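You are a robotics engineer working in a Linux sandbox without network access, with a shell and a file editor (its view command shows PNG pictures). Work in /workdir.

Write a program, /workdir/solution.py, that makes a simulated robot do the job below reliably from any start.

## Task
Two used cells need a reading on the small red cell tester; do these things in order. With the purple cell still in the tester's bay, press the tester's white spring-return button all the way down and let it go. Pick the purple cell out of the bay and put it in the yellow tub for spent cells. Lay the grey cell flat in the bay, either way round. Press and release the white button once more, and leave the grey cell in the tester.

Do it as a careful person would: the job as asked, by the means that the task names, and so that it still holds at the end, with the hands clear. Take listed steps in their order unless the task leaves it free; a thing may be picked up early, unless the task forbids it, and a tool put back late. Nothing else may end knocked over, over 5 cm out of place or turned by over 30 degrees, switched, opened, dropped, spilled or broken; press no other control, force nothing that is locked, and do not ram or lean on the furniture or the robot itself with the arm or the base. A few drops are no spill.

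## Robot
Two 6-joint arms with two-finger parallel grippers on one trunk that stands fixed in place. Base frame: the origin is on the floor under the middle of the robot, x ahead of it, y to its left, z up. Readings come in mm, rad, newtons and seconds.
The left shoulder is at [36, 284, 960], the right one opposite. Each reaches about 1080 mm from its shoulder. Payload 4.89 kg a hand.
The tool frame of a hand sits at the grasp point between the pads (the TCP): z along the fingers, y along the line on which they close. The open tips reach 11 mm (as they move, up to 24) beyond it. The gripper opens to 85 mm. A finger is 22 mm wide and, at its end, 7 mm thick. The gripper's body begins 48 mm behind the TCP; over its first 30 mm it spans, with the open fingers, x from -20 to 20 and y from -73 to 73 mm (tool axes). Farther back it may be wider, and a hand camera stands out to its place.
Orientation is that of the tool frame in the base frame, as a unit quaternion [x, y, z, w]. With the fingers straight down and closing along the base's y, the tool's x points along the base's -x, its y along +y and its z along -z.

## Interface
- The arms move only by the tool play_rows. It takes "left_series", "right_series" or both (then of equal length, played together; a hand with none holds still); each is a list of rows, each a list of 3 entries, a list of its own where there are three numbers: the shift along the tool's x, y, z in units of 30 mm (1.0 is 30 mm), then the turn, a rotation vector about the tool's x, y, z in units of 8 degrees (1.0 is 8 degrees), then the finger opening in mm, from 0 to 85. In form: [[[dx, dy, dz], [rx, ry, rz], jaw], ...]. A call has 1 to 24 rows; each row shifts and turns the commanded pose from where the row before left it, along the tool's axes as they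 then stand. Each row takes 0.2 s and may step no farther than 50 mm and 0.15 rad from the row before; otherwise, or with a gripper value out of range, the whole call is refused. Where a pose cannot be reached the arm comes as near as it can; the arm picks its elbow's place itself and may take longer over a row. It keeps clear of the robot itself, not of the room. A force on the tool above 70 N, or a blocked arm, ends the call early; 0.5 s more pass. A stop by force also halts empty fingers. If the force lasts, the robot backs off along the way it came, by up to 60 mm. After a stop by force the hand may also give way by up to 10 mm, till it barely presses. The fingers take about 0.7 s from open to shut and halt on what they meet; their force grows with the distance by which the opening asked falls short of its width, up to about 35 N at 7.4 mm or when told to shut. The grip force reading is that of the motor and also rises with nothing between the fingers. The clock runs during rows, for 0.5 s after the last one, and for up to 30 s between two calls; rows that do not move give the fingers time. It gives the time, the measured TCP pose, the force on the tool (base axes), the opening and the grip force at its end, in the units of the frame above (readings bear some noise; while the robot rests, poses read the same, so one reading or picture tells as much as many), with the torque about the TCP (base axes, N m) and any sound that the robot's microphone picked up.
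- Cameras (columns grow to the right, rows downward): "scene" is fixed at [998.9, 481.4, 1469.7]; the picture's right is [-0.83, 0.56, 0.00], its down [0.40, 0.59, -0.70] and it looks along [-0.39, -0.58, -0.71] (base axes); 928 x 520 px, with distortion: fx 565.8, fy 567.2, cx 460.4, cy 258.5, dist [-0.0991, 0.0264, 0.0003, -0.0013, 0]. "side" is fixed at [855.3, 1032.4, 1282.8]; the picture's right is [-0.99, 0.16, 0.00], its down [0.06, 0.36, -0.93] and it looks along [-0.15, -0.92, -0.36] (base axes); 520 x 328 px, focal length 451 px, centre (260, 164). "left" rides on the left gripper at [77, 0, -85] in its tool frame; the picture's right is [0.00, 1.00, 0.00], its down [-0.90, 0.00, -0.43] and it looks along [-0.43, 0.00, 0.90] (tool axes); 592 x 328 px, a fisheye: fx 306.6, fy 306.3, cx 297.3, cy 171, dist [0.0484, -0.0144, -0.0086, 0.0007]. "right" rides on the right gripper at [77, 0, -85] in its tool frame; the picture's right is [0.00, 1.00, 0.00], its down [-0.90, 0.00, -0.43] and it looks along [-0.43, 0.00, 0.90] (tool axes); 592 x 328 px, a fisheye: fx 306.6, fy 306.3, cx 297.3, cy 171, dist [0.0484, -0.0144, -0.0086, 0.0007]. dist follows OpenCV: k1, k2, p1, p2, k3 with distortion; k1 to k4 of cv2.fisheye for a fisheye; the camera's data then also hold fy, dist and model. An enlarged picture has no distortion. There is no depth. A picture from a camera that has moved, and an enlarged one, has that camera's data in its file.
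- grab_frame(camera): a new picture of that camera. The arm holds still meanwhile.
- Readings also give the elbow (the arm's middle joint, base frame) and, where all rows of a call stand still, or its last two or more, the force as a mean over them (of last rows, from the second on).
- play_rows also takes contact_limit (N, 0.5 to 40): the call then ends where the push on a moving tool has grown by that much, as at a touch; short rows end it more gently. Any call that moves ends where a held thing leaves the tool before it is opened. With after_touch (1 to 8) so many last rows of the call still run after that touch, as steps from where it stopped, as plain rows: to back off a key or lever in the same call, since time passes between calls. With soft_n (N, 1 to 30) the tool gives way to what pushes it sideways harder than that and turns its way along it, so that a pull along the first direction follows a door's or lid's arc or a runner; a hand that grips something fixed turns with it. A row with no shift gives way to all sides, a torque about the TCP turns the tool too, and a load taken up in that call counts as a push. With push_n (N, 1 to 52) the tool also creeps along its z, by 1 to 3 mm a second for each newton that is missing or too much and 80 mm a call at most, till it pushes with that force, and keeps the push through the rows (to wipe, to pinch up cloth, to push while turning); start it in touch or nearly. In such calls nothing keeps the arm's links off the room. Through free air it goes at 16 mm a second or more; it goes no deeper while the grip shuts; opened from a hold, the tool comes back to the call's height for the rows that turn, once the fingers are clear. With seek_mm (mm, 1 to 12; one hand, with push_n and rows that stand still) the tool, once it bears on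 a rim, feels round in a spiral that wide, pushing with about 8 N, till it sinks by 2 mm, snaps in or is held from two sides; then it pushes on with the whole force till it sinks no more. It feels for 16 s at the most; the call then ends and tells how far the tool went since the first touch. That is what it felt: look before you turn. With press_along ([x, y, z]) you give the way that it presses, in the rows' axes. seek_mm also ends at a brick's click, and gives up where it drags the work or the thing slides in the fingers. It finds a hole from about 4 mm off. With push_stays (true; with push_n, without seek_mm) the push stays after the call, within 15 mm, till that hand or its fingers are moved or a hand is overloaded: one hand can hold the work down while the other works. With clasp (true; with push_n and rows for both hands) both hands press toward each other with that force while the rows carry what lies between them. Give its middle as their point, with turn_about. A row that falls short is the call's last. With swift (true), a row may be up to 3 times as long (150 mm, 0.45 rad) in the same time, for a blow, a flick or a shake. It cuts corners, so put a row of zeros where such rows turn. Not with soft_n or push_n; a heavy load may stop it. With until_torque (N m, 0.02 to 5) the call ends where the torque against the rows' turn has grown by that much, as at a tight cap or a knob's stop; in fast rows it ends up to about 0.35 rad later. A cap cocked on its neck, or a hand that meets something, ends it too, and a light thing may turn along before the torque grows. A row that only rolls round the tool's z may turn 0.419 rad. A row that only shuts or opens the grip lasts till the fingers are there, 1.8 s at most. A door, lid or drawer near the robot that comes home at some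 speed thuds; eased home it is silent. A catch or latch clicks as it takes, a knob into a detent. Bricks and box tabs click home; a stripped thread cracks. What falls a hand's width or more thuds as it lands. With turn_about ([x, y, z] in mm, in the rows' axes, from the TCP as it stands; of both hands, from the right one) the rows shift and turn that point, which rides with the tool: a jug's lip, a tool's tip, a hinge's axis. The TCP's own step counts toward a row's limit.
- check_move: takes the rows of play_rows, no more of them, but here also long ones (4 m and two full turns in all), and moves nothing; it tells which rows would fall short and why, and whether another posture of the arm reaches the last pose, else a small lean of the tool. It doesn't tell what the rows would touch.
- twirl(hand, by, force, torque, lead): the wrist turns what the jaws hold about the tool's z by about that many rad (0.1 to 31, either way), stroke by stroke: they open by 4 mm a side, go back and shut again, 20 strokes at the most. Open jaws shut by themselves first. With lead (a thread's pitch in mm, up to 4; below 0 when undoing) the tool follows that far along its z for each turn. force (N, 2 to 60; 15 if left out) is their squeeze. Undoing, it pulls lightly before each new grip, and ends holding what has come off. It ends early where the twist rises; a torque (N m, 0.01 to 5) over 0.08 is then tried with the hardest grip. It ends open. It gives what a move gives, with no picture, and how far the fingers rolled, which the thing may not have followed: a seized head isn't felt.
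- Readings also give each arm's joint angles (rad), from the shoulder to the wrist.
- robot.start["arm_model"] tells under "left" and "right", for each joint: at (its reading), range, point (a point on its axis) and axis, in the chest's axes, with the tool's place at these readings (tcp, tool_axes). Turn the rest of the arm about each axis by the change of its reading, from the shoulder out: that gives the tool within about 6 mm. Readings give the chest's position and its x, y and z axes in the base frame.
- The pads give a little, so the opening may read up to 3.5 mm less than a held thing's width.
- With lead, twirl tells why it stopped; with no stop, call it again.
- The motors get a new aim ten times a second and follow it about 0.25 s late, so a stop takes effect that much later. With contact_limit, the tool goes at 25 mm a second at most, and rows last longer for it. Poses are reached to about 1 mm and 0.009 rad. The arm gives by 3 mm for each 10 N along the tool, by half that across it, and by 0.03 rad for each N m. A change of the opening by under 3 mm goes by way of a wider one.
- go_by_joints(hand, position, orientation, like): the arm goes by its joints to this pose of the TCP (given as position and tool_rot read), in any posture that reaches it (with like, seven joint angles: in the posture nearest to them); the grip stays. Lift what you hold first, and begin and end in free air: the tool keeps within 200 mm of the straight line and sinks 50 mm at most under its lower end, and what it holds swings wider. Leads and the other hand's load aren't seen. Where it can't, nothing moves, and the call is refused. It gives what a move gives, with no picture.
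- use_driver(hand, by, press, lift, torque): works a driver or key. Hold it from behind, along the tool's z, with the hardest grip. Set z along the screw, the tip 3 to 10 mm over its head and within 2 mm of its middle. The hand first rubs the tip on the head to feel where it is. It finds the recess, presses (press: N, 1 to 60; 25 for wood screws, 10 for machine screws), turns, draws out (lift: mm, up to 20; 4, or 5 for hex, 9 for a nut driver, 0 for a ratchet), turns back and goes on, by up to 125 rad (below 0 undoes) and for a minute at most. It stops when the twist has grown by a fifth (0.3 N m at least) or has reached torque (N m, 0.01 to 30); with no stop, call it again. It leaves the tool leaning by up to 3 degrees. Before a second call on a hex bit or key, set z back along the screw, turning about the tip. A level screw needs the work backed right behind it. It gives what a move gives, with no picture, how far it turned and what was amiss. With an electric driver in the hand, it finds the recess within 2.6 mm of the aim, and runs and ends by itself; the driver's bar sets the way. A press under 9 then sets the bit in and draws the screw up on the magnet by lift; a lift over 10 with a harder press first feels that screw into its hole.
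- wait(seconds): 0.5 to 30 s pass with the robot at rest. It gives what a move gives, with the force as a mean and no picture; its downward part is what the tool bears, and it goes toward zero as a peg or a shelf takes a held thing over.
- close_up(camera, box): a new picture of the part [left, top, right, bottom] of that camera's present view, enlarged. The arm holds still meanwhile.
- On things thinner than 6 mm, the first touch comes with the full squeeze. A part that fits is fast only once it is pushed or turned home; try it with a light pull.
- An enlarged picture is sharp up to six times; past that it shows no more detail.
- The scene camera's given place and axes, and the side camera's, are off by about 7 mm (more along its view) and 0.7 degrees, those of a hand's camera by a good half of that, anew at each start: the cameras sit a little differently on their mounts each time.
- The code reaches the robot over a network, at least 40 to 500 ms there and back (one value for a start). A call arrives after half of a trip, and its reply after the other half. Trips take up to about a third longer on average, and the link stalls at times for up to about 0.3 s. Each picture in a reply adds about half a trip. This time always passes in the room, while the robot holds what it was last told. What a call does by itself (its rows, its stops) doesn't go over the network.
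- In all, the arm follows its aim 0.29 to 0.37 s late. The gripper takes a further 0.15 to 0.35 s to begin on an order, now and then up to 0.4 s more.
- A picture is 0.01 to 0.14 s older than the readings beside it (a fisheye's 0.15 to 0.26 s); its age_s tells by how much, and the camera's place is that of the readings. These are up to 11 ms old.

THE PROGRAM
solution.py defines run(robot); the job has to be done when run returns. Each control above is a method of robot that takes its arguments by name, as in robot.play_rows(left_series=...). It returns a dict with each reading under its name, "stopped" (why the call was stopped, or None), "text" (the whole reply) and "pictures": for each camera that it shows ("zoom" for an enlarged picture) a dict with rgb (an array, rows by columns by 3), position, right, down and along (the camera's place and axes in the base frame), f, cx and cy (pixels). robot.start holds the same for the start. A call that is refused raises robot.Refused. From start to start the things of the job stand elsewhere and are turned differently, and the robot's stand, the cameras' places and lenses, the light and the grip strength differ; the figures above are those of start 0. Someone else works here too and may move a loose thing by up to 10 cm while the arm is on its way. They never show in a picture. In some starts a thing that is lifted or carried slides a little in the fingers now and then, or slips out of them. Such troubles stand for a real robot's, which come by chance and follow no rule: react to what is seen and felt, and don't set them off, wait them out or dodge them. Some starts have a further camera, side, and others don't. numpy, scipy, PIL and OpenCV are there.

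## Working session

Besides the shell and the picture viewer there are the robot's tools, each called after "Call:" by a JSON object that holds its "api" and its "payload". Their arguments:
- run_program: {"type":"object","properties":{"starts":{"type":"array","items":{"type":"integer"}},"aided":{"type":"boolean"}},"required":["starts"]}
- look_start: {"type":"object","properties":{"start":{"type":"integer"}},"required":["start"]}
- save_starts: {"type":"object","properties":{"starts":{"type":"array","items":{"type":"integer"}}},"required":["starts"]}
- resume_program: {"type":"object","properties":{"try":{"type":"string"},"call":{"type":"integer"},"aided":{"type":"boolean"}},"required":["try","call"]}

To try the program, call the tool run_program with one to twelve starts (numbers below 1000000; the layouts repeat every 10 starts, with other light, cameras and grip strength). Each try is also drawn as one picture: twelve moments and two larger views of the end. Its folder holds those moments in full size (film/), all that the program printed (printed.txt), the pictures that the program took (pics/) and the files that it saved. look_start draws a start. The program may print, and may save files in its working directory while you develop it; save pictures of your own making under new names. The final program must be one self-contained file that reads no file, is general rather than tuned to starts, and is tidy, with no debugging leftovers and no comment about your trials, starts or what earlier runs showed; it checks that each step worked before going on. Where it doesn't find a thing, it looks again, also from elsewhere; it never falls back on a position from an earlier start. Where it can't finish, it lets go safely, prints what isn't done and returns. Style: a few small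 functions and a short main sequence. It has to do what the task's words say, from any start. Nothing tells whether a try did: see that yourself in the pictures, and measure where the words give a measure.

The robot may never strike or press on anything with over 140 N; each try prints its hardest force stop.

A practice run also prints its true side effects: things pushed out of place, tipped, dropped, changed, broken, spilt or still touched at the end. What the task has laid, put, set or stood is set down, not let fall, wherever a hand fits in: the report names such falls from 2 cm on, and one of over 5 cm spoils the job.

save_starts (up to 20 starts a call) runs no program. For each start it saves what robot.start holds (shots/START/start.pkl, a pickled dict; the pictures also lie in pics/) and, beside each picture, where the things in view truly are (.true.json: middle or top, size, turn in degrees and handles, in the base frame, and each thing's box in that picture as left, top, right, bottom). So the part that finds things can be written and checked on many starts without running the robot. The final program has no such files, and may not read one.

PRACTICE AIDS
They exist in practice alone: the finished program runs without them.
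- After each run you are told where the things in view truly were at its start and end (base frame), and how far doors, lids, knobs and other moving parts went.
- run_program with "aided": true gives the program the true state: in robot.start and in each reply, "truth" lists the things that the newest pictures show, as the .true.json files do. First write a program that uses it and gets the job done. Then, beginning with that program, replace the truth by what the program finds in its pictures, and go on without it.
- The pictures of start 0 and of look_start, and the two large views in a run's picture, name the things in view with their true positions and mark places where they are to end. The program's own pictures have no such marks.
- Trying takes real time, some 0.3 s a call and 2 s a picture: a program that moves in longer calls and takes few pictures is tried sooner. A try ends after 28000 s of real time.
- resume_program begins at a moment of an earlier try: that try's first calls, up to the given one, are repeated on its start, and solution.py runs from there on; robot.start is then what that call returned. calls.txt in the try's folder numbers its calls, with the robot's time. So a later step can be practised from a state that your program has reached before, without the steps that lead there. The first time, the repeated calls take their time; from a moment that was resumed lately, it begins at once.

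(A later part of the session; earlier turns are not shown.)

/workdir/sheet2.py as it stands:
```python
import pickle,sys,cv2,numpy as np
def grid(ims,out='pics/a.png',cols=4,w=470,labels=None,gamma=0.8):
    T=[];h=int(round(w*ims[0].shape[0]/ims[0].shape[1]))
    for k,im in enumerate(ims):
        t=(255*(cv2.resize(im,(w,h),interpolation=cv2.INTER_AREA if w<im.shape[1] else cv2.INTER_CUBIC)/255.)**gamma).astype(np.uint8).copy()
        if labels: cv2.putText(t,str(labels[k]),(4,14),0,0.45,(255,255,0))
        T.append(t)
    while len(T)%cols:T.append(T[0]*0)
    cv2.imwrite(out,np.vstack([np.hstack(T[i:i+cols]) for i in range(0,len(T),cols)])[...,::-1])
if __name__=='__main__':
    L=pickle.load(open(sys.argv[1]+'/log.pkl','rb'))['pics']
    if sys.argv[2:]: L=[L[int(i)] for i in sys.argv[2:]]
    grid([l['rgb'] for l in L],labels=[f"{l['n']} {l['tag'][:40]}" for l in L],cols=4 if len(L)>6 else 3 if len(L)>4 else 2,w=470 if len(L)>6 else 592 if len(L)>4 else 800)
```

```bash
cd /workdir; cat src/c_job.py
```

```text
class Hand:
    """One arm with its gripper and camera. Targets are given for the nib, the fingertips' lowest edge."""

    def __init__(self, robot, side):
        self.robot, self.side = robot, side
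        self.sign = 1 if side == 'right' else -1
        self.shoulder = np.array(robot.start['chest position']) + robot.start['arm_model'][side]['point'][0]
        self.jaw = 85.
        self.load = None            # the pose of the held cell
        self.mount = None           # the camera's measured place on the tool
        self.note(robot.start)
        self.home = self.nib

    @property
    def holding(self):
        return self.load is not None

    def note(self, reply):
        self.R = Rotation.from_quat(reply[f'{self.side}_tool_rot']).as_matrix()
        self.tcp = np.array(reply[f'{self.side}_position'])
        self.nib = self.tcp + nib(self.R)
        self.opening = reply[f'{self.side}_opening']
        self.force = np.array(reply.get(f'{self.side}_mean force', reply[f'{self.side}_contact_force']))
        self.stopped, self.heard = reply['stopped'], str(reply.get('heard'))
        if self.holding:
            self.load[:2] = self.nib[:2]
            if self.opening < 10:
                self.load = None
                raise Setback('the cell slipped out of the fingers')

    def slack(self, point, R):
        """How much farther the arm could stretch with the nib at this point."""
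        wrist = point - nib(R) - 242 * R[:, 2] - self.shoulder
        aside = np.arcsin(134 / max(np.hypot(*wrist[:2]), 134))
        normal = heading(np.arctan2(wrist[1], wrist[0]) + np.pi / 2 - self.sign * aside)
        link = np.cross(R[:, 2], normal)
        return 817 - np.linalg.norm(wrist - 100 * link / np.linalg.norm(link) - 134 * self.sign * normal)

    def bearing(self, point):
        return np.arctan2(point[1] - self.shoulder[1], point[0] - self.shoulder[0])

    def postures(self, point, yaws, least_lean, most_bank=0):
        """Each (yaw, lean, bank) in which the arm reaches a point, the upright ones first. The limits are in degrees."""
        leans, banks = np.arange(min(least_lean, 45), 46, 2), np.arange(-most_bank, most_bank + 1, 5)
        options = itertools.product(wrap(np.array(yaws)), np.radians(leans), np.radians(banks))
        for angles in sorted(options, key=lambda angles: np.abs(angles) @ [0.01, 1, 2.5]):
            R = attitude(*angles)
            if abs(to_swing_twist(R)[2]) < 2.45 and min(self.slack(point + h * UP, R) for h in (0, 35)) > 12:
                yield angles

    def posture(self, *wishes):
        for angles in self.postures(*wishes):
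            return angles
        raise Setback('the place is out of reach')

    def play(self, steps, **options):
        """Run (shift, turn) steps in tool axes, then let the arm settle."""
        rows = [[(shift / 30).tolist(), (np.degrees(turn) / 8).tolist(), self.jaw] for shift, turn in steps]
        rows += [[[0, 0, 0], [0, 0, 0], self.jaw]] * 3
        for first in range(0, len(rows), 24):
            self.note(self.robot.play_rows(**{f'{self.side}_series': rows[first:first + 24]}, **options))
            if self.stopped and not options:
                raise Setback(self.stopped)
            if self.stopped:
                break

    def move(self, point, R=None, step=30., **options):
        start, end = to_swing_twist(self.R), to_swing_twist(self.R if R is None else R)
        way = point - nib(from_swing_twist(end)) - self.tcp
        count = int(max(np.linalg.norm(way) / step, np.linalg.norm(end - start) / min(0.12, step / 50))) + 1
        turns = [from_swing_twist(angles) for angles in np.linspace(start, end, count + 1)]
        self.play([(A.T @ way / count, Rotation.from_matrix(A.T @ B).as_rotvec())
                   for A, B in zip(turns, turns[1:])], **options)

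    def over(self, point, height, R, step=30.):
        """Go over a point at this height, or as near to that as the arm reaches."""
        point = np.array([point[0], point[1], height])
        while self.slack(point, R) < 8:
            point = point - 3 * heading(self.bearing(point))
        self.move(point, R, step)

    def nudge(self, way):
        """Shift the arm's aim, keeping whatever load it is under."""
        self.play([(self.R.T @ way / 4, np.zeros(3))] * 4)

    def feel(self, point, force, step=1.5, R=None):
        """Go slowly towards a point until something pushes back."""
        self.move(point, R, step, contact_limit=force)

    def grip(self, jaw):
        self.jaw, self.load = jaw, None
        self.play([])

    def picture(self):
        data = self.robot.grab_frame(camera=self.side)['pictures'][self.side]
        picture = Picture(data, self.tcp + self.R @ (CAMERA if self.mount is None else self.mount), self.R @ CAMERA_AXES)
        picture.hide_fingers(self.opening, self.holding)
        return picture

    def view(self, target, floor, twist, tilt, distance):
        """Aim the camera at a point, leaning out or standing off farther where the reach or the floor demand it."""
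        self.jaw = 0. if self.holding else 85.
        across = heading(self.bearing(target) - np.pi / 2)
        sight = CAMERA_AXES @ [0, -0.25 * self.holding, 1]      # past a held cell
        options = itertools.product(range(0, 300, 10), range(0, 43 - tilt, 3))
        for farther, steeper in sorted(options, key=lambda option: option[0] + 3 * option[1]):
            R = from_swing_twist(np.radians([*((tilt + steeper) * across[:2]), twist * self.sign]))
            point = target + nib(R) - R @ (CAMERA + (distance + farther) * sight)
            if point[2] > floor and self.slack(point, R) > 15:
                self.move(point, R)
                return self.picture()
        raise Setback('a place to look from is out of reach')


class Job:
    def __init__(self, robot):
        self.robot = robot
        self.hands = [Hand(robot, 'left'), Hand(robot, 'right')]
        self.hand = self.hands[0]
        self.bench, self.bench_felt = BENCH_HEIGHT, False
        self.pictures = []          # the close views of the thing found last
        self.source = None          # the place and the hand's attitude at the last pick
        self.level_lean = 0.
        scene = Picture(robot.start['pictures']['scene'])
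        self.places = {name: self.search(name, scene, *WHOLE_BENCH) for name in LOOKS}

    # Finding things

    def search(self, name, picture, middle, extent):
        cell = name in CELLS
        guess = np.array([middle[0], middle[1], self.bench + 20 * cell, 0, 0])
        return locate(name, [picture], guess, [*extent, 13 * cell, np.pi, 0.3 * cell], GOOD_FIT)

    def view(self, place, twist, tilt, distance=200.):
        target = np.array([place[0], place[1], self.bench + 20])
        return self.hand.view(target, self.bench + CARRY_HEIGHT, twist, tilt, distance)

    def overviews(self):
        yield Picture(self.robot.grab_frame(camera='scene')['pictures']['scene'])
        for x, y, twist in ((880, 250, 0), (880, -50, 0), (950, 100, 90), (850, 350, -90)):
            yield self.view([x, -y * self.hand.sign], twist, 0, 360.)

    def sightings(self, name):
        """Rough poses of a thing: where it was last, then what views of the whole bench suggest."""
        if self.places[name] is not None:
            yield self.places[name]
        for picture in self.overviews():
            pose = self.search(name, picture, *WHOLE_BENCH)
            if pose is not None:
                self.places[name] = pose
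                yield pose
        raise Setback(f'the {name} is nowhere to be seen')

    def look_round(self, name, pose):
        """Take close views till three of them show the thing; gives its rough pose, or None."""
        self.pictures = []
        for count, angles in enumerate(CLOSE_VIEWS):
            if len(self.pictures) == 3 or count == 3 and not self.pictures:
                break
            picture = self.view(pose, *angles)
            seen = self.search(name, picture, pose, (40, 40) if self.pictures else (130, 130))
            if seen is not None:
                pose = seen
                self.pictures.append(picture)
        return pose if len(self.pictures) > 1 else None

    def find(self, name):
        """The exact pose of a thing, from close views on different sides."""
        if self.hand.mount is None and name != TESTER:
            self.find(TESTER)
        for guess in self.sightings(name):
            pose = self.look_round(name, guess)
            if pose is not None and self.hand.mount is None:
                pose = self.calibrate(pose)
            elif pose is not None:
                free = [25, 25, 25, 0.6, 0.6] if name in CELLS else [8, 8, 0, 0.15, 0]
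                pose = locate(name, self.pictures, pose, free, GOOD_FIT)
            if pose is not None:
                self.places[name] = pose
                return pose

    def calibrate(self, tester):
        """Find the camera's true place on the tool: all views must show the tester at one place, on the bench."""
        poses = [locate(TESTER, [picture], tester, [25, 25, 25, 0.1, 0], GOOD_FIT) for picture in self.pictures]
        if sum(pose is not None for pose in poses) < 3:
            return None
        rows = [np.diag([1, 1, 0.3]) @ picture.frame.T @ np.c_[np.eye(3), -picture.frame @ CAMERA_AXES.T, pose[:3]]
                for picture, pose in zip(self.pictures, poses)]
        rows = np.vstack([*rows, 30 * self.bench_felt * np.r_[UP, 0, 0, 0, self.bench]])
        solution = np.linalg.lstsq(rows[:, :6], rows[:, 6], rcond=None)[0]
        if np.abs(rows[:, :6] @ solution - rows[:, 6]).max() > 2:
            return None
        self.bench, self.hand.mount = solution[2], CAMERA + solution[3:]
        for picture in self.pictures:
            picture.position += picture.frame @ CAMERA_AXES.T @ solution[3:]
        return np.r_[solution[:3], poses[1][3:]]

    def confirm(self, name):
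        """Make sure, from right above it, that a thing is still where it was found."""
        if locate(name, [self.hand.picture()], self.places[name], [2.5, 2.5, 1.5, 0.05, 0]) is None:
            raise Setback(f'the {name} is no longer where it was')

    def offset_in_bay(self, name):
        """Find the tester, and tell how far this cell's pose is from a seated cell's; None if it is not there."""
        tester = self.find(TESTER)
        seat = np.r_[point_on(tester, SEAT), tester[3:]]
        cell = locate(name, self.pictures, seat + [0, 0, 4, 0, 0], [15, 10, 8, np.pi, 0.3])
        return None if cell is None else cell - seat

    def grey_lies_flat(self):
        offset = self.offset_in_bay(GREY)
        return offset is not None and np.linalg.norm(offset[:3]) < 3 and np.abs(np.sin(offset[3:])).max() < 0.07

    def purple_is_in_tub(self):
        tub = self.find(TUB)
        inside = point_on(tub, np.array(list(itertools.product(range(-32, 33, 2), range(-32, 33, 2), [20]))))
        return not self.hand.holding and max(picture.share(inside[None], PLUM)[0] for picture in self.pictures) > 0.03

    # Moving

    def rise(self):
        if self.hand.nib[2] < self.bench + CARRY_HEIGHT - 5:
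            self.hand.over(self.hand.nib, self.bench + CARRY_HEIGHT, self.hand.R, step=10.)

    def hover(self, point, R, gap):
        self.hand.over(point, self.bench + CARRY_HEIGHT, R)
        self.hand.feel(point + gap * UP, 4, step=4., R=R)
        if self.hand.stopped:
            raise Setback('something is in the way')

    def put_back(self):
        """Set a held cell down where it was picked up."""
        if self.hand.holding:
            point, R = self.source
            self.hover(point, R, 25)
            self.hand.feel(np.r_[point[:2], self.bench], 2)
            self.hand.grip(24.)
            self.rise()

    def park(self):
        self.put_back()
        self.hand.jaw = 85.
        self.hand.move(self.hand.home, attitude(0.))

    def take_hand(self, *names):
        """Bring out the hand that reaches these things best."""
        places = [next(self.sightings(name))[:3] for name in names]
        best = max(self.hands, key=lambda hand: min(hand.slack(place, attitude(0.)) for place in places)
                   + 25 * (hand is self.hand))
        if best is not self.hand:
            self.park()
            self.hand = best

    def poke(self, spot, force):
        """Press on a spot of the tester with the shut fingertips."""
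        hand, tester = self.hand, self.places[TESTER]
        point = point_on(tester, spot)
        R = attitude(*hand.posture(point, [tester[3], hand.bearing(point)], 10))
        hand.jaw = 0.
        self.hover(point, R, 35)
        self.confirm(TESTER)
        hand.move(point + 11 * UP, R, step=5.)
        hand.feel(point - 14 * UP, force, step=1.2)

    def room(self, points):
        """How far these points keep from the tester and the tub; below zero where they reach into them."""
        gaps = []
        for name, boxes in BOXES.items():
            local = (points - self.places[name][:3]) @ axes(self.places[name])
            gaps += [(np.abs(local - [x, y, 0]) - size).max(axis=1).min() for x, y, *size in boxes]
        return min(gaps)

    def way_to(self, cell, ahead, depth, jaw, least_lean):
        """A free way for the nib to this far ahead of a cell's middle and below its axis: the point on the axis,
        the hand's attitude, the direction of approach and the lean (in degrees) at which the cell would be level."""
        hull = hand_points(jaw)
        for yaw, lean, bank in self.hand.postures(cell[:3], [cell[3], cell[3] + np.pi], least_lean, 35):
            R, down, way = attitude(yaw, lean, bank), attitude(yaw, 0., bank)[:, 2], np.cos(yaw - cell[3])
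            point = point_on(cell, [way * ahead, 0, 0])
            points = point + depth * down - nib(R) + hull @ R.T
            if self.room(points) > 0 and points[:, 2].min() > self.bench:
                return point, R, down, np.degrees(lean - way * cell[4])
        return None

    def draw_clear(self, cell):
        """Roll or draw a cell under the shut fingertips towards more room, else towards the robot."""
        hand, along = self.hand, heading(cell[3])
        ground = np.r_[cell[:2], self.bench] + np.outer([-22, -11, 0, 11, 22], along)
        away = max((heading(yaw) for yaw in np.radians(range(0, 360, 10))),
                   key=lambda way: min(self.room(ground + 25 * way), 50) - 2 * way @ heading(hand.bearing(cell)))
        handle = np.r_[point_on(cell, [14 * away @ along, 0, 0]), cell[3:]]
        plan = self.way_to(handle, 0, -CELL_RADIUS, 0., 5)
        if plan is None:
            raise Setback('the cell lies where the fingers cannot get at it')
        point, R, down, _ = plan
        hand.jaw = 0.
        self.hover(point - 17 * down, R, 0)
        hand.feel(point - 4 * down, 2, step=1.)
        stroke = 14 * away + 16 * (away @ along) * along
        hand.move(hand.nib + stroke, step=2., push_n=4, press_along=(R.T @ down).tolist())
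        self.rise()

    def pick(self, name, least_lean, ahead, depth):
        """Grip a cell this far ahead of its middle and below its axis, and lift it."""
        hand = self.hand
        for _ in range(6):
            cell = self.find(name)
            plan = self.way_to(cell, ahead, 2, 24., least_lean)
            if plan is not None:
                break
            self.draw_clear(cell)
        else:
            raise Setback(f'there is no room to grip the {name}')
        point, R, down, self.level_lean = plan
        hand.jaw = 24.
        self.hover(point - 16 * down, R, 15)
        self.confirm(name)
        hand.feel(point - 14 * down, 3, step=3.)
        if not hand.stopped:
            hand.feel(point + depth * down, 3, step=2.)
        if hand.nib[2] > point[2] - 1:
            self.rise()
            self.draw_clear(self.find(name))
            raise Setback(f'the fingers did not get round the {name}')
        hand.grip(0.)
        if not 11 < hand.opening < 17:
            hand.grip(26.)
            raise Setback(f'the fingers missed the {name}')
        hand.load, self.source = cell, (point, R)
        self.rise()

    def put_in_tub(self):
        hand, tub = self.hand, self.places[TUB]
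        point = point_on(tub, [0, 0, 14])
        R = attitude(*hand.posture(point, tub[3] + np.arange(4) * np.pi / 2, max(self.level_lean - 10, 10), 10))
        self.hover(point, R, CARRY_HEIGHT - 14)
        self.confirm(TUB)
        hand.feel(point, 2, step=3.)
        if hand.nib[2] > self.bench + 40:
            raise Setback('the cell did not get into the tub')
        hand.grip(22.)
        self.rise()

    def lay_in_bay(self):
        """Set the cell's near end into the bay, then slide it home and let go."""
        hand, tester = self.hand, self.places[TESTER]
        point = point_on(tester, SEAT + [16, 0, 5])
        R = attitude(*hand.posture(point, [tester[3]], max(self.level_lean + 17, 10), 10))
        self.hover(point, R, 20)
        self.confirm(TESTER)
        hand.feel(point - 4 * UP, 3)
        self.slide_home(heading(tester[3]))
        hand.grip(24.)
        self.rise()

    def slide_home(self, along):
        """Bear down on the tilted cell, which pins the tester, and draw it against the leaf till its raised end drops in."""
        hand = self.hand
        for _ in range(8):
            if hand.force[2] > 9:
                break
            hand.nudge(-2.5 * UP)
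        against_leaf = 0
        for _ in range(12):
            hand.nudge(-2 * along - np.clip((10 - hand.force[2]) / 2, 0, 1.5) * UP)
            against_leaf += hand.force @ along > 0.5 * hand.force[2]
            if against_leaf > 2 or against_leaf and hand.nib[2] < self.bench + 19.5:
                break

    # The steps of the job

    def take_reading(self, name):
        self.take_hand(TESTER)
        if self.offset_in_bay(name) is None:
            raise Setback(f'the {name} is not in the bay')
        self.poke(BUTTON, 6)
        if not self.hand.stopped or 'click' not in self.hand.heard:
            self.hand.mount = None
            raise Setback('the button did not click down to its stop')
        if not self.bench_felt:
            self.bench, self.bench_felt, self.hand.mount = self.hand.nib[2] - BUTTON_STOP, True, None

    def bin_purple(self):
        self.take_hand(PURPLE, TUB)
        if self.purple_is_in_tub():
            return
        if not self.hand.holding:
            self.pick(PURPLE, least_lean=25, ahead=-3, depth=8)
        self.put_in_tub()
        if not self.purple_is_in_tub():
            raise Setback('the purple cell is not in the tub')

    def load_grey(self):
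        self.take_hand(TESTER, GREY)
        if not self.grey_lies_flat():
            if not self.hand.holding:
                tester = self.places[TESTER]
                lean_at_bay = np.degrees(self.hand.posture(point_on(tester, SEAT + [16, 0, 5]), [tester[3]], 10, 10)[1])
                self.pick(GREY, least_lean=max(10, lean_at_bay - 17), ahead=10, depth=6)
            self.lay_in_bay()
        self.poke(SEAT + [10, 0, CELL_RADIUS], 12)
        self.rise()
        if not self.grey_lies_flat():
            raise Setback('the grey cell does not lie flat in the bay')

    def attempt(self, step):
        """Try a step till it has worked, now and then with a fresh grip. Tells whether it did."""
        for count in range(ATTEMPTS):
            try:
                self.rise()
                if count % 3 == 2:
                    self.put_back()
                step()
                self.rise()
                return True
            except (Setback, self.robot.Refused) as setback:
                print(f'Setback: {setback}')
        return False


def run(robot):
    job = Job(robot)
    steps = [('press the button with the purple cell in the bay', lambda: job.take_reading(PURPLE)),
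             ('put the purple cell in the tub', job.bin_purple),
             ('lay the grey cell in the bay', job.load_grey),
             ('press the button with the grey cell in the bay', lambda: job.take_reading(GREY))]
    while steps and job.attempt(steps[0][1]):
        steps.pop(0)
    job.attempt(job.park)
    print('Not done: ' + '; '.join(what for what, _ in steps) if steps else 'Done.')
```

```bash
cd /workdir; cat src/harness.py; cat exp_drop.py; cat tr.sh; cat calls.py; cat dev.py; ls runs | tail -40; ls runs/019_start64 runs/019_start64/* | head -40
```

```text
# ======================= development harness =======================
import pickle, sys, inspect
np.set_printoptions(suppress=True, linewidth=200)
LOG, TRUTH = [], {}
import builtins
TRACE = open('trace.txt', 'w')
def print(*a, **k):
    builtins.print(*a, file=TRACE, flush=True)
    if sys._getframe(1).f_code.co_name not in ('dev_play', 'locate', 'grab_frame'): builtins.print(*a)
NAMES = {'cell tester bay': TESTER, 'used purple alkaline cell': PURPLE, 'used grey alkaline cell': GREY, 'spent cell tub': TUB}
def true_poses(things):
    out = {}
    for t in things or []:
        n = NAMES.get(t['name'])
        if n in (TESTER, TUB) and 'top' in t:
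            out[n] = np.array([*t['top'][:2], t['top'][2] - (12 if n == TESTER else 2), wrap(np.radians(t['yaw'] + (90 if n == TESTER else 0))), 0.])
        elif n in (PURPLE, GREY):
            out[n] = np.array([*t['centre'], np.radians(t['yaw']), np.radians(t['tilt'])])
    return out
def fmt(p): return 'None' if p is None else '[%.1f %.1f %.1f %.0f %.0f]' % (*p[:3], *np.degrees(p[3:]))
def callers(): return '<'.join(f.function for f in inspect.stack(0)[2:9] if f.function not in ('run', '_run', '<module>', 'play', 'move', 'dev_play', 'picture', 'grab_frame', 'view', '<listcomp>', 'main', 'attempt', '<lambda>', 'drop_play', 'feel', 'search', '<dictcomp>', '_run_code', '_run_module_as_main'))
class Spy:
    def __init__(self, robot): self._r = robot; self.start = robot.start; self.Refused = robot.Refused
    def __getattr__(self, k): return getattr(self._r, k)
    def grab_frame(self, camera):
        r = self._r.grab_frame(camera=camera)
        d = r['pictures'][camera]; d['truth'] = true_poses(r.get('truth')); d['tag'] = callers(); d['n'] = len(LOG); d['camera'] = camera
        d['hands'] = {h.side: dict(tcp=h.tcp, R=h.R, opening=h.opening, holding=h.holding, mount=None if h.mount is None else h.mount - CAMERA) for h in HANDS}
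        LOG.append(d)
        for n, p in d['truth'].items():
            if n in TRUTH and (np.abs(TRUTH[n][:3] - p[:3]).max() > 1.5 or abs(TRUTH[n][4] - p[4]) > 0.03): print('      truth:', n, fmt(p), 'pic', d['n'])
            TRUTH[n] = p
        return r
HANDS = []
_init, _play, _run = Hand.__init__, Hand.play, run
def dev_init(self, *a): _init(self, *a); HANDS.append(self)
def dev_play(self, steps, **o):
    try: _play(self, steps, **o)
    finally: print(f"{self.clock:6.1f} {self.side[0]} {callers():34s}", self.nib.round(1), 'F', self.force.round(1), 'w', self.opening, (self.stopped or '')[:150 if not o else 18], self.heard.replace('None', ''))
_note = Hand.note
def dev_note(self, r): _note(self, r); self.clock = r['clock']
Hand.__init__, Hand.play, Hand.note = dev_init, dev_play, dev_note
_locate = locate
CALLS = []
def locate(name, pictures, guess, spread, *a, **k):
    for p in pictures:
        if 'n' not in p.data: p.data.update(truth=true_poses(START.get('truth')), tag='start', n=len(LOG), camera='scene'); LOG.append(p.data)
    t = pictures[-1].data['truth'].get(name)
    if USE_TRUTH:
        pose = t if pictures[-1].data['camera'] != 'scene' else None
        if t is not None and np.any(np.abs(t[:2] - guess[:2]) > np.array(spread[:2]) + 1): pose = None
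    else:
        pose = _locate(name, pictures, guess, spread, *a, **k)
    CALLS.append(dict(name=name, pics=[p.data['n'] for p in pictures], cams=[(p.position.copy(), p.frame) for p in pictures], guess=np.array(guess), spread=spread, pose=None if pose is None else pose.copy(), score=_locate.score, best=_locate.best.copy(), truth=t, tag=callers()))
    print(f"    locate {name} {[p.data['n'] for p in pictures]} {callers()}", fmt(pose), 'truth', fmt(t), '%.2f' % _locate.score)
    return pose
def run(robot):
    global START; START = robot.start
    try: _run(Spy(robot))
    finally:
        pickle.dump(dict(pics=LOG, calls=CALLS), open('log.pkl', 'wb'))
_share = Picture.share
def dev_share(self, points, colour):
    r = _share(self, points, colour)
    if colour is PLUM: builtins.print('    plum', self.data['n'], r.round(3), file=TRACE)
    return r
Picture.share = dev_share
RNG = np.random.default_rng(); DROPS = {'put_in_tub': 2, 'lay_in_bay': 2}
def spy_rows(self, **k):
    names = [f.function for f in inspect.stack(0)[:12]]
    key = next((n for n in DROPS if n in names), None); side = next(s for s in k if s.endswith('series')); rows = k[side]
    if key and DROPS[key] and 'over' in names and 'hover' in names and len(rows) > 3:
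        DROPS[key] -= 1; n = len(rows) - 3
        at = int(np.clip(RNG.choice([0, n - 4, n - 3, n - 2, RNG.integers(n)]) if key == 'put_in_tub' else RNG.choice([n - 3, n - 2, n - 1, n, RNG.integers(n)]), 0, n))
        rows = [[a, b, 20. if i >= at else 0.] for i, (a, b, c) in enumerate(rows[:at + 3])]
        self._r.play_rows(**{side: rows}); print('forced drop', key, at, 'of', n)
        return self._r.play_rows(**{side: [[[0, 0, 0], [0, 0, 0], 0.]] * 4})
    return self._r.play_rows(**k)
Spy.play_rows = spy_rows
#!/bin/bash
# compact trace: tr.sh run [from-pattern] [lines]
grep -v "^ *[0-9.]* [lr] *\(find\|calib\|overv\)" runs/$1/trace.txt | grep -v "plum\|calibrate<" | sed 's/<bin_purple//; s/<load_grey//; s/<take_reading//; s/  */ /g; s/locate //; s/ cell//' | awk -v p="$2" 'f||$0~p{f=1;print}' | cut -c1-170 | head -${3:-60}
from dev import *
from sheet2 import grid
def pics_of(L,c):
    out=[]
    for n,(pos,fr) in zip(c['pics'],c['cams']):
        d=L['pics'][n];p=Picture(d,pos.copy(),fr)
        if d['camera']!='scene': h=d['hands'][d['camera']];p.hide_fingers(h['opening'],h['holding'])
        out.append(p)
    return out
def showcalls(items,cols=6,w=300,half=None,pose='best'):
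    ims=[];lab=[]
    for r,L,c in items:
        for n,p in zip(c['pics'],pics_of(L,c)):
            ims.append(overlay(p,c['name'],c[pose],out=w,half=half));lab.append(f"{r[9:]}:{n} {c['score']:.2f} {p.fit(c['name'],c[pose][None],0.8)[0]:.2f} {p.colour_fit(c['name'],c[pose][None])[0]:.2f}")
    grid(ims,cols=cols,w=w,labels=lab)
import pickle,glob,numpy as np,cv2,sys
np.set_printoptions(suppress=True,linewidth=200)
exec(open('/workdir/src/a_geo.py').read())
def load(pat):
    for f in sorted(glob.glob(f'/workdir/runs/{pat}/log.pkl')):
        yield f.split('/')[-2], pickle.load(open(f,'rb'))
import os
_src=open('/workdir/src/b_vis.py').read().replace("    return best[0] if scores","    locate.score = scores.max(); locate.best = best[0]\n    return best[0] if scores")
for _a in os.environ.get('SUB','').split(';'):
    if _a:
        _x,_y=_a.split('=>'); assert _x in _src,_x; _src=_src.replace(_x,_y)
exec(_src)
import time
def fmt(p): return 'None' if p is None else '[%.1f %.1f %.1f %.1f %.1f]' % (*p[:3], *np.degrees(p[3:]))
def mk(d, mount=None):
    if d['camera']=='scene': return Picture(d)
    h=d['hands'][d['camera']]
    p=Picture(d,h['tcp']+h['R']@(CAMERA+(0 if mount is None else mount)),h['R']@CAMERA_AXES);p.hide_fingers(h['opening'],h['holding']);return p
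def px(pic,P):
    d=pic.data;x,y,z=((P-pic.position)@pic.frame).T;r=np.hypot(x,y);a=np.arctan2(r,z)
    b,t=(a,d['dist'][::-1]) if d['model']=='fisheye' else (np.tan(a),d['dist'][1::-1])
    s=b*np.polyval([*t,1],b*b)/r
    return np.c_[d['cx']+d['f']*x*s,d['cy']+d['fy']*y*s]
def overlay(pic,name,pose,half=None,out=400):
    m=LOOKS[name];R=axes(pose)
    if name in(PURPLE,GREY):
        s=np.cross(pic.position-pose[:3],R[:,0]);s/=np.linalg.norm(s);R=np.c_[R[:,0],s,np.cross(R[:,0],s)]
    P=pose[:3]+m.points@R.T;P=P[((m.normals@R.T)*(pic.position-P)).sum(1)*m.sides[:,0]>=0]
    q=px(pic,P);c=(q.max(0)+q.min(0))/2;half=half or np.ptp(q,axis=0).max()*0.65
    k=out/2/half;M=np.array([[k,0,out/2-k*c[0]],[0,k,out/2-k*c[1]]])
    im=cv2.warpAffine(pic.data['rgb'],M,(out,out),flags=cv2.INTER_CUBIC)
    for u in q*k+M[:,2]: cv2.circle(im,tuple(np.round(u).astype(int)),1,(0,255,255),-1)
    return im
009_start0
010_start3
012_start7
013_start40
013_start41
013_start42
013_start43
013_start44
013_start45
013_start46
013_start47
013_start48
013_start49
014_start41
014_start42
014_start44
014_start45
014_start48
015_start50
015_start53
016_start41
016_start42
016_start44
016_start45
016_start46
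016_start47
016_start48
016_start49
017_start0
018_start9
019_start60
019_start61
019_start62
019_start63
019_start64
019_start65
019_start66
019_start67
019_start68
019_start69
runs/019_start64/calls.txt
runs/019_start64/film.png
runs/019_start64/log.pkl
runs/019_start64/printed.txt
runs/019_start64/solution.py
runs/019_start64/trace.txt

runs/019_start64:
calls.txt
film
film.png
log.pkl
pics
printed.txt
solution.py
trace.txt

runs/019_start64/film:
00_0s.png
01_32s.png
02_75s.png
03_102s.png
04_153s.png
05_194s.png
06_291s.png
07_373s.png
08_523s.png
09_653s.png
10_864s.png
11_955s.png

runs/019_start64/pics:
000_left.json
000_left.png
000_right.json
000_right.png
000_scene.json
000_scene.png
000_side.json
000_side.png
```

```bash
cd /workdir; for s in 60 61 62 63 64 65 66 67 68 69; do echo "== $s"; grep -E "Setback|Not done|Done|FORCED|forced|drop" runs/019_start$s/printed.txt | cut -c1-150 | uniq -c | head -30; done
```

```text
== 60
      1 forced drop put_in_tub 8 of 12
      1 Setback: the cell slipped out of the fingers
      2 Setback: the purple cell is no longer where it was
      1 forced drop put_in_tub 0 of 4
      1 Setback: the cell slipped out of the fingers
      1 Setback: the purple cell is no longer where it was
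      1 Setback: the grey cell is no longer where it was
      1 forced drop lay_in_bay 9 of 10
      1 Setback: the cell slipped out of the fingers
      1 forced drop lay_in_bay 12 of 12
      1 Setback: the cell slipped out of the fingers
      1 Done.
== 61
      1 forced drop put_in_tub 10 of 14
      1 Setback: the cell slipped out of the fingers
      1 forced drop put_in_tub 1 of 4
      1 Setback: the cell slipped out of the fingers
      1 forced drop lay_in_bay 5 of 12
      1 Setback: the cell slipped out of the fingers
      1 Setback: the grey cell is no longer where it was
      1 forced drop lay_in_bay 11 of 12
      1 Setback: the cell slipped out of the fingers
      2 Setback: the tester is no longer where it was
      1 Done.
== 62
      1 forced drop put_in_tub 7 of 12
      1 Setback: the cell slipped out of the fingers
      8 Setback: the cell lies where the fingers cannot get at it
      1 Not done: put the purple cell in the tub; lay the grey cell in the bay; press the button with the grey cell in the bay
== 63
      1 forced drop put_in_tub 9 of 13
      1 Setback: the cell slipped out of the fingers
      1 forced drop put_in_tub 14 of 16
      1 Setback: the cell slipped out of the fingers
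      1 forced drop lay_in_bay 4 of 6
      1 Setback: the cell slipped out of the fingers
      8 Setback: the grey cell is nowhere to be seen
      1 Not done: lay the grey cell in the bay; press the button with the grey cell in the bay
== 64
      1 forced drop put_in_tub 0 of 21
      1 Setback: the cell slipped out of the fingers
      1 forced drop put_in_tub 9 of 20
      1 Setback: the cell slipped out of the fingers
      1 Setback: the purple cell is no longer where it was
      1 forced drop lay_in_bay 5 of 6
      1 Setback: the cell slipped out of the fingers
      8 Setback: the grey cell is no longer where it was
      1 Not done: lay the grey cell in the bay; press the button with the grey cell in the bay
== 65
      1 forced drop put_in_tub 9 of 12
      1 Setback: the cell slipped out of the fingers
      1 forced drop lay_in_bay 10 of 11
      1 Setback: the cell slipped out of the fingers
      1 Setback: the cell lies where the fingers cannot get at it
      1 forced drop lay_in_bay 1 of 3
      1 Setback: the cell slipped out of the fingers
      6 Setback: the cell lies where the fingers cannot get at it
      1 Not done: lay the grey cell in the bay; press the button with the grey cell in the bay
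== 66
      1 forced drop put_in_tub 0 of 19
      1 Setback: the cell slipped out of the fingers
      1 forced drop put_in_tub 15 of 19
      1 Setback: the cell slipped out of the fingers
      1 forced drop lay_in_bay 6 of 6
      1 Setback: the cell slipped out of the fingers
      1 forced drop lay_in_bay 1 of 2
      1 Setback: the cell slipped out of the fingers
      1 Setback: a place to look from is out of reach
      1 Done.
== 67
      1 forced drop put_in_tub 0 of 18
      1 Setback: the cell slipped out of the fingers
      8 Setback: the purple cell is nowhere to be seen
      1 Not done: put the purple cell in the tub; lay the grey cell in the bay; press the button with the grey cell in the bay
== 68
      1 Setback: the cell slipped out of the fingers
      1 forced drop put_in_tub 0 of 20
      1 Setback: the cell slipped out of the fingers
      1 forced drop put_in_tub 15 of 19
      1 Setback: the cell slipped out of the fingers
      1 forced drop lay_in_bay 8 of 10
      2 Setback: the cell slipped out of the fingers
      1 forced drop lay_in_bay 3 of 3
      2 Setback: the cell slipped out of the fingers
      5 Setback: the grey cell is nowhere to be seen
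      1 Not done: lay the grey cell in the bay; press the button with the grey cell in the bay
== 69
      1 forced drop put_in_tub 8 of 14
      1 Setback: the cell slipped out of the fingers
      1 forced drop put_in_tub 0 of 6
      1 Setback: the cell slipped out of the fingers
      1 Setback: the purple cell is not in the tub
      1 forced drop lay_in_bay 12 of 12
      1 Setback: the cell slipped out of the fingers
      1 forced drop lay_in_bay 1 of 4
      1 Setback: the cell slipped out of the fingers
      1 Done.
```

```bash
cd /workdir; cat sheet2.py; ./tr.sh 019_start67 "forced drop" 30; echo; ./tr.sh 019_start68 "forced drop lay_in_bay 3" 60; grep -n "slipped" -B4 runs/019_start68/trace.txt | cut -c1-170 | head -12
```

```text
import pickle,sys,cv2,numpy as np
def grid(ims,out='pics/a.png',cols=4,w=470,labels=None,gamma=0.8):
    T=[];h=int(round(w*ims[0].shape[0]/ims[0].shape[1]))
    for k,im in enumerate(ims):
        t=(255*(cv2.resize(im,(w,h),interpolation=cv2.INTER_AREA if w<im.shape[1] else cv2.INTER_CUBIC)/255.)**gamma).astype(np.uint8).copy()
        if labels: cv2.putText(t,str(labels[k]),(4,14),0,0.45,(255,255,0))
        T.append(t)
    while len(T)%cols:T.append(T[0]*0)
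    cv2.imwrite(out,np.vstack([np.hstack(T[i:i+cols]) for i in range(0,len(T),cols)])[...,::-1])
if __name__=='__main__':
    L=pickle.load(open(sys.argv[1]+'/log.pkl','rb'))['pics']
    if sys.argv[2:]: L=[L[int(i)] for i in sys.argv[2:]]
    grid([l['rgb'] for l in L],labels=[f"{l['n']} {l['tag'][:40]}" for l in L],cols=4 if len(L)>6 else 3 if len(L)>4 else 2,w=470 if len(L)>6 else 592 if len(L)>4 else 800)
forced drop put_in_tub 0 of 18
 125.5 l over<hover<put_in_tub [954. 93.1 819.4] F [-0. 0.1 -0.1] w 0.0 
Setback: the slipped out of the fingers
 131.9 l look_round<find<purple_is_in_tub [897.3 276.4 839.9] F [0. 0.3 0.3] w 85.0 
 truth: purple [959.0 92.0 775.0 -38 90] pic 15
 tub [15] look_round<find<purple_is_in_tub [916.2 274.7 749.8 -71 0] truth [918.0 274.0 750.0 -161 0] 0.91
 137.6 l look_round<find<purple_is_in_tub [890. 275.3 839. ] F [ 0.2 -0.1 -0.4] w 85.0 
 tub [16] look_round<find<purple_is_in_tub [916.6 274.6 749.8 19 0] truth [918.0 274.0 750.0 -161 0] 0.87
 143.2 l look_round<find<purple_is_in_tub [880.4 282.5 831.4] F [-0. -0.2 -0. ] w 85.0 
 tub [17] look_round<find<purple_is_in_tub [917.3 272.2 749.8 19 0] truth [918.0 274.0 750.0 -161 0] 0.89
 tub [15, 16, 17] find<purple_is_in_tub [916.4 274.6 749.8 19 0] truth [918.0 274.0 750.0 -161 0] 0.85
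 153.6 l look_round<find<pick [938.3 107.9 840. ] F [-0.1 0.1 0.1] w 85.0 
 purple [18] look_round<find<pick [960.4 89.0 767.4 -76 -13] truth [959.0 92.0 775.0 -38 90] 0.49
 159.4 l look_round<find<pick [928.9 93.4 836.9] F [ 0.1 -0. 0. ] w 85.0 
 purple [19] look_round<find<pick None truth [959.0 92.0 775.0 -38 90] 0.36
 164.9 l look_round<find<pick [925.2 102.8 831.4] F [ 0.2 -0.1 -0.2] w 85.0 
 purple [20] look_round<find<pick None truth [959.0 92.0 775.0 -38 90] 0.09
 167.9 l look_round<find<pick [945.9 96.9 840.6] F [-0.2 0.1 0.2] w 85.0 
 purple [21] look_round<find<pick None truth [959.0 92.0 775.0 -38 90] 0.17
 172.1 l look_round<find<pick [939.9 79.1 839.5] F [-0.2 -0.4 -0.3] w 85.0 
 purple [22] look_round<find<pick None truth [959.0 92.0 775.0 -38 90] 0.12
 177.7 l look_round<find<pick [938.3 111.2 836.2] F [ 0. -0. -0.2] w 85.0 
 purple [23] look_round<find<pick [967.7 83.4 757.0 -47 0] truth [959.0 92.0 775.0 -38 90] 0.51
 181.9 l look_round<find<pick [948.1 88.7 838.7] F [-0.1 -0.1 0.2] w 85.0 
 purple [24] look_round<find<pick None truth [959.0 92.0 775.0 -38 90] 0.31
 purple [18, 23] find<pick None truth [959.0 92.0 775.0 -38 90] 0.30
 purple [25] sightings<find<pick None truth [959.0 92.0 775.0 -38 90] 0.06
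 purple [26] sightings<find<pick None truth [959.0 92.0 775.0 -38 90] 0.08
 purple [27] sightings<find<pick None truth [959.0 92.0 775.0 -38 90] 0.14
 purple [28] sightings<find<pick [962.2 85.0 757.5 -73 -12] truth [959.0 92.0 775.0 -38 90] 0.61

forced drop lay_in_bay 3 of 3
 613.4 r over<hover<lay_in_bay [978. 0.3 819.6] F [0. 0.1 0. ] w 0.0 
Setback: the slipped out of the fingers
 622.5 r look_round<find<offset_in_bay<grey_lies_flat [946.8 -22.5 837.8] F [-0.4 0.2 0. ] w 85.3 
 truth: grey [1001.0 -205.0 757.0 -172 147] pic 71
 tester [71] look_round<find<offset_in_bay<grey_lies_flat [962.3 -0.2 749.8 -1 0] truth [962.0 0.0 750.0 0 0] 0.75
 627.7 r look_round<find<offset_in_bay<grey_lies_flat [924.5 -8.8 833.1] F [0. 0. 0.2] w 85.3 
 tester [72] look_round<find<offset_in_bay<grey_lies_flat [962.7 0.3 749.8 -1 0] truth [962.0 0.0 750.0 0 0] 0.80
 633.0 r look_round<find<offset_in_bay<grey_lies_flat [929.4 -16.4 830.9] F [-0.1 -0.3 -0. ] w 84.7 
 tester [73] look_round<find<offset_in_bay<grey_lies_flat [962.5 0.8 749.8 0 0] truth [962.0 0.0 750.0 0 0] 0.82
 tester [71, 72, 73] find<offset_in_bay<grey_lies_flat [962.5 0.4 749.8 -0 0] truth [962.0 0.0 750.0 0 0] 0.78
 grey [71, 72, 73] offset_in_bay<grey_lies_flat None truth [1001.0 -205.0 757.0 -172 147] 0.01
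 643.6 r look_round<find<pick [960.3 -25.2 837. ] F [ 0. -0. 0.2] w 85.2 
 grey [74] look_round<find<pick None truth [1001.0 -205.0 757.0 -172 147] 0.24
 648.9 r look_round<find<pick [936.1 -9.8 831.1] F [-0.3 -0.3 -0.1] w 85.1 
 grey [75] look_round<find<pick None truth [1001.0 -205.0 757.0 -172 147] 0.27
 654.3 r look_round<find<pick [945.1 -15.9 832. ] F [-0. 0.1 0. ] w 85.1 
 grey [76] look_round<find<pick None truth [1001.0 -205.0 757.0 -172 147] 0.20
 grey [77] sightings<find<pick [1015.2 -208.4 759.5 -177 4] truth [1001.0 -205.0 757.0 -172 147] 0.77
 666.2 r look_round<find<pick [ 997.1 -215.9 838.8] F [ 0. -0.4 0.2] w 85.1 
 grey [78] look_round<find<pick [1000.5 -206.9 762.8 -170 7] truth [1001.0 -205.0 757.0 -172 147] 0.74
 671.4 r look_round<find<pick [ 967.3 -209.8 835. ] F [-0.3 0.2 0.1] w 85.1 
 grey [79] look_round<find<pick [998.2 -204.5 761.0 -173 2] truth [1001.0 -205.0 757.0 -172 147] 0.75
 676.5 r look_round<find<pick [ 963.3 -215.9 832.1] F [ 0.2 -0. 0.2] w 85.3 
 grey [80] look_round<find<pick [998.9 -202.9 763.7 -174 5] truth [1001.0 -205.0 757.0 -172 147] 0.76
 grey [78, 79, 80] find<pick [1001.2 -204.4 757.4 -173 -0] truth [1001.0 -205.0 757.0 -172 147] 0.74
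 682.5 r over<hover<pick [1001.6 -203.4 819.1] F [ 0.2 -0.2 -0. ] w 23.6 
 685.6 r hover<pick [1010.9 -205. 788.2] F [-0.2 -0.1 -0.1] w 23.6 
 grey [81] confirm<pick [1002.1 -204.2 756.3 -173 -0] truth [1001.0 -205.0 757.0 -172 147] 0.81
 688.5 r pick [1010.5 -201.6 771.9] F [ 0. 0.2 -0. ] w 23.6 
 692.0 r pick [1013. -203.6 751.6] F [ 0.1 0. -0.4] w 23.6 
 693.8 r grip<pick [1012.9 -203.4 751.8] F [0.2 0.1 0.2] w 14.3 
 696.5 r over<rise<pick [1001.2 -205.2 819.1] F [ 0.1 -0.2 -0.3] w 14.3 
 696.5 r over<hover<lay_in_bay [978.1 -11.9 818.2] F [1.4 0.8 0.6] w 0.2 stopped in row 9 (right hand): the held thing left the tool; the commanded pose is now the measur
Setback: the slipped out of the fingers
 703.6 r look_round<find<offset_in_bay<grey_lies_flat [948.6 -26.2 838. ] F [0. 0.2 0.3] w 85.3 
 truth: grey [977.0 -137.0 775.0 125 90] pic 82
 tester [82] look_round<find<offset_in_bay<grey_lies_flat [962.1 0.3 749.8 -0 0] truth [962.0 0.0 750.0 0 0] 0.75
 709.1 r look_round<find<offset_in_bay<grey_lies_flat [923.7 -7.4 833.5] F [ 0. -0. 0.1] w 85.3 
 tester [83] look_round<find<offset_in_bay<grey_lies_flat [962.8 -0.1 749.8 -1 0] truth [962.0 0.0 750.0 0 0] 0.80
 714.5 r look_round<find<offset_in_bay<grey_lies_flat [929.6 -16.9 831.5] F [0. 0.1 0.1] w 85.3 
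 tester [84] look_round<find<offset_in_bay<grey_lies_flat [962.6 0.9 749.8 0 0] truth [962.0 0.0 750.0 0 0] 0.83
 tester [82, 83, 84] find<offset_in_bay<grey_lies_flat [962.5 0.4 749.8 -0 0] truth [962.0 0.0 750.0 0 0] 0.78
 grey [82, 83, 84] offset_in_bay<grey_lies_flat None truth [977.0 -137.0 775.0 125 90] 0.01
 726.6 r look_round<find<pick [963.4 -33.8 837.4] F [0.1 0.2 0.3] w 85.3 
 grey [85] look_round<find<pick None truth [977.0 -137.0 775.0 125 90] 0.28
 732.0 r look_round<find<pick [939.2 -19.8 832.8] F [-0.1 -0.2 0. ] w 85.3 
 grey [86] look_round<find<pick [985.5 -141.9 768.5 -37 14] truth [977.0 -137.0 775.0 125 90] 0.51
 737.5 r look_round<find<pick [ 949.9 -153.7 830.2] F [-0. 0.1 0.2] w 85.3 
 grey [87] look_round<find<pick None truth [977.0 -137.0 775.0 125 90] 0.33
 740.3 r look_round<find<pick [ 966.7 -148.6 839.5] F [ 0.2 -0.2 -0.1] w 85.3 
 grey [88] look_round<find<pick None truth [977.0 -137.0 775.0 125 90] 0.16
 744.2 r look_round<find<pick [ 964.4 -130.8 840. ] F [ 0.1 -0.2 -0.2] w 85.3 
 grey [89] look_round<find<pick None truth [977.0 -137.0 775.0 125 90] 0.40
 749.6 r look_round<find<pick [ 962.6 -163.4 837.3] F [ 0.1 0. -0. ] w 85.3 
 grey [90] look_round<find<pick None truth [977.0 -137.0 775.0 125 90] 0.30
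 753.6 r look_round<find<pick [ 970. -143.8 839.9] F [ 0.3 -0. 0.2] w 85.3 
 grey [91] look_round<find<pick None truth [977.0 -137.0 775.0 125 90] 0.17
 grey [92] sightings<find<pick [974.1 -161.1 756.8 -129 17] truth [977.0 -137.0 775.0 125 90] 0.71
 760.0 r look_round<find<pick [ 958. -171.3 839.5] F [-0.2 0. 0.1] w 85.3 
52- 115.4 l pick<bin_purple                    [960.7   2.7 788.7] F [-0.2  0.2  0. ] w 24.4  
53- 119.0 l pick<bin_purple                    [964.5   3.6 768. ] F [0.1 0.2 0. ] w 24.4  
54- 120.7 l grip<pick<bin_purple               [964.5   3.5 768.1] F [-0.   0.1  0.1] w 14.2  
55- 120.7 l over<rise<pick<bin_purple          [964.2   4.1 819.5] F [-0.2 -0.1  0. ] w 0.0 stopped in row 9 (left hand): the held thing left the tool; the commanded pose
56:Setback: the cell slipped out of the fingers
--
80- 176.8 l grip<pick<bin_purple               [968.    4.5 770.2] F [-0.1  0.2  0.1] w 14.2  
81- 179.1 l over<rise<pick<bin_purple          [967.6   4.8 819.5] F [-0.  -0.2 -0.3] w 14.2  
82-forced drop put_in_tub 0 of 20
83- 179.1 l over<hover<put_in_tub<bin_purple   [969.5  61.3 818.2] F [0. 0. 0.] w 0.0  
84:Setback: the cell slipped out of the fingers
--
```

```bash
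cd /workdir; python3 sheet2.py runs/019_start67 18 19 20 21 22 25; cp pics/a.png pics/b.png; python3 sheet2.py runs/019_start68 86 87 88 89 90 92; grep -n "slipped" -B1 runs/0*/trace.txt | grep -v "019_" | grep "left the tool\|w 0" | cut -c1-190
```

```text
runs/013_start41/trace.txt-83- 173.3 r over<hover<load_grey               [ 931.3 -106.   822.4] F [0.  1.2 0.1] w 0.0 stopped in row 10 (right hand): the held thing left the tool; the comma
runs/013_start42/trace.txt-35-  76.0 r over<rise<pick<bin_purple          [911.9 -50.3 819. ] F [-0.2 -0.1  0.2] w 0.0 stopped in row 8 (right hand): the held thing left the tool; the comman
runs/013_start42/trace.txt-47-  98.8 r over<rise<pick<bin_purple          [911.9 -50.5 819.7] F [-0.6 -0.2  0.3] w 0.0 stopped in row 8 (right hand): the held thing left the tool; the comman
runs/013_start44/trace.txt-35-  75.3 l find<bin_purple                    [922.5 220.3 830.5] F [0.4 0.4 0.1] w 0.0 stopped in row 10 (left hand): the held thing left the tool; the commanded
runs/013_start45/trace.txt-35-  72.3 r over<rise<pick<bin_purple          [963.4   0.7 820.1] F [-0.1 -0.1  0.4] w 0.0 stopped in row 8 (right hand): the held thing left the tool; the comman
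runs/013_start45/trace.txt-78- 148.5 r over<rise<pick<load_grey           [1004.6 -309.6  819.7] F [-0.1  0.3  0.2] w 0.0 stopped in row 10 (right hand): the held thing left the tool; the co
runs/013_start48/trace.txt-34-  68.0 l over<rise<pick<bin_purple          [962.7   0.2 818. ] F [-0.4  0.   0. ] w 0.2 stopped in row 8 (left hand): the held thing left the tool; the command
runs/014_start41/trace.txt-82- 171.2 r over<rise<pick<load_grey           [1000.1 -294.8  819.1] F [-0.2 -0.2  0.3] w 0.0 stopped in row 10 (right hand): the held thing left the tool; the co
runs/014_start42/trace.txt-65- 132.4 r over<rise<pick<load_grey           [ 920.4 -246.9  819.2] F [-0.5 -0.3  0.1] w 0.1 stopped in row 10 (right hand): the held thing left the tool; the co
runs/014_start42/trace.txt-78- 160.8 r over<rise<pick<load_grey           [ 952.4 -298.5  819. ] F [-0.4  0.2  0.1] w 0.1 stopped in row 10 (right hand): the held thing left the tool; the co
runs/014_start48/trace.txt-34-  68.5 l over<rise<pick<bin_purple          [963.2   3.  818.3] F [ 0.3 -0.2  0.2] w 0.1 stopped in row 8 (left hand): the held thing left the tool; the command
runs/016_start44/trace.txt-51- 144.3 l over<hover<put_in_tub<bin_purple   [905.  340.4 821.1] F [-1.1  0.  -0.6] w 0.1 stopped in row 22 (left hand): the held thing left the tool; the comman
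runs/016_start49/trace.txt-92- 266.4 r over<rise<pick<load_grey           [ 990.5 -326.8  820. ] F [-0.2  0.1  0. ] w 0.1 stopped in row 10 (right hand): the held thing left the tool; the co
```

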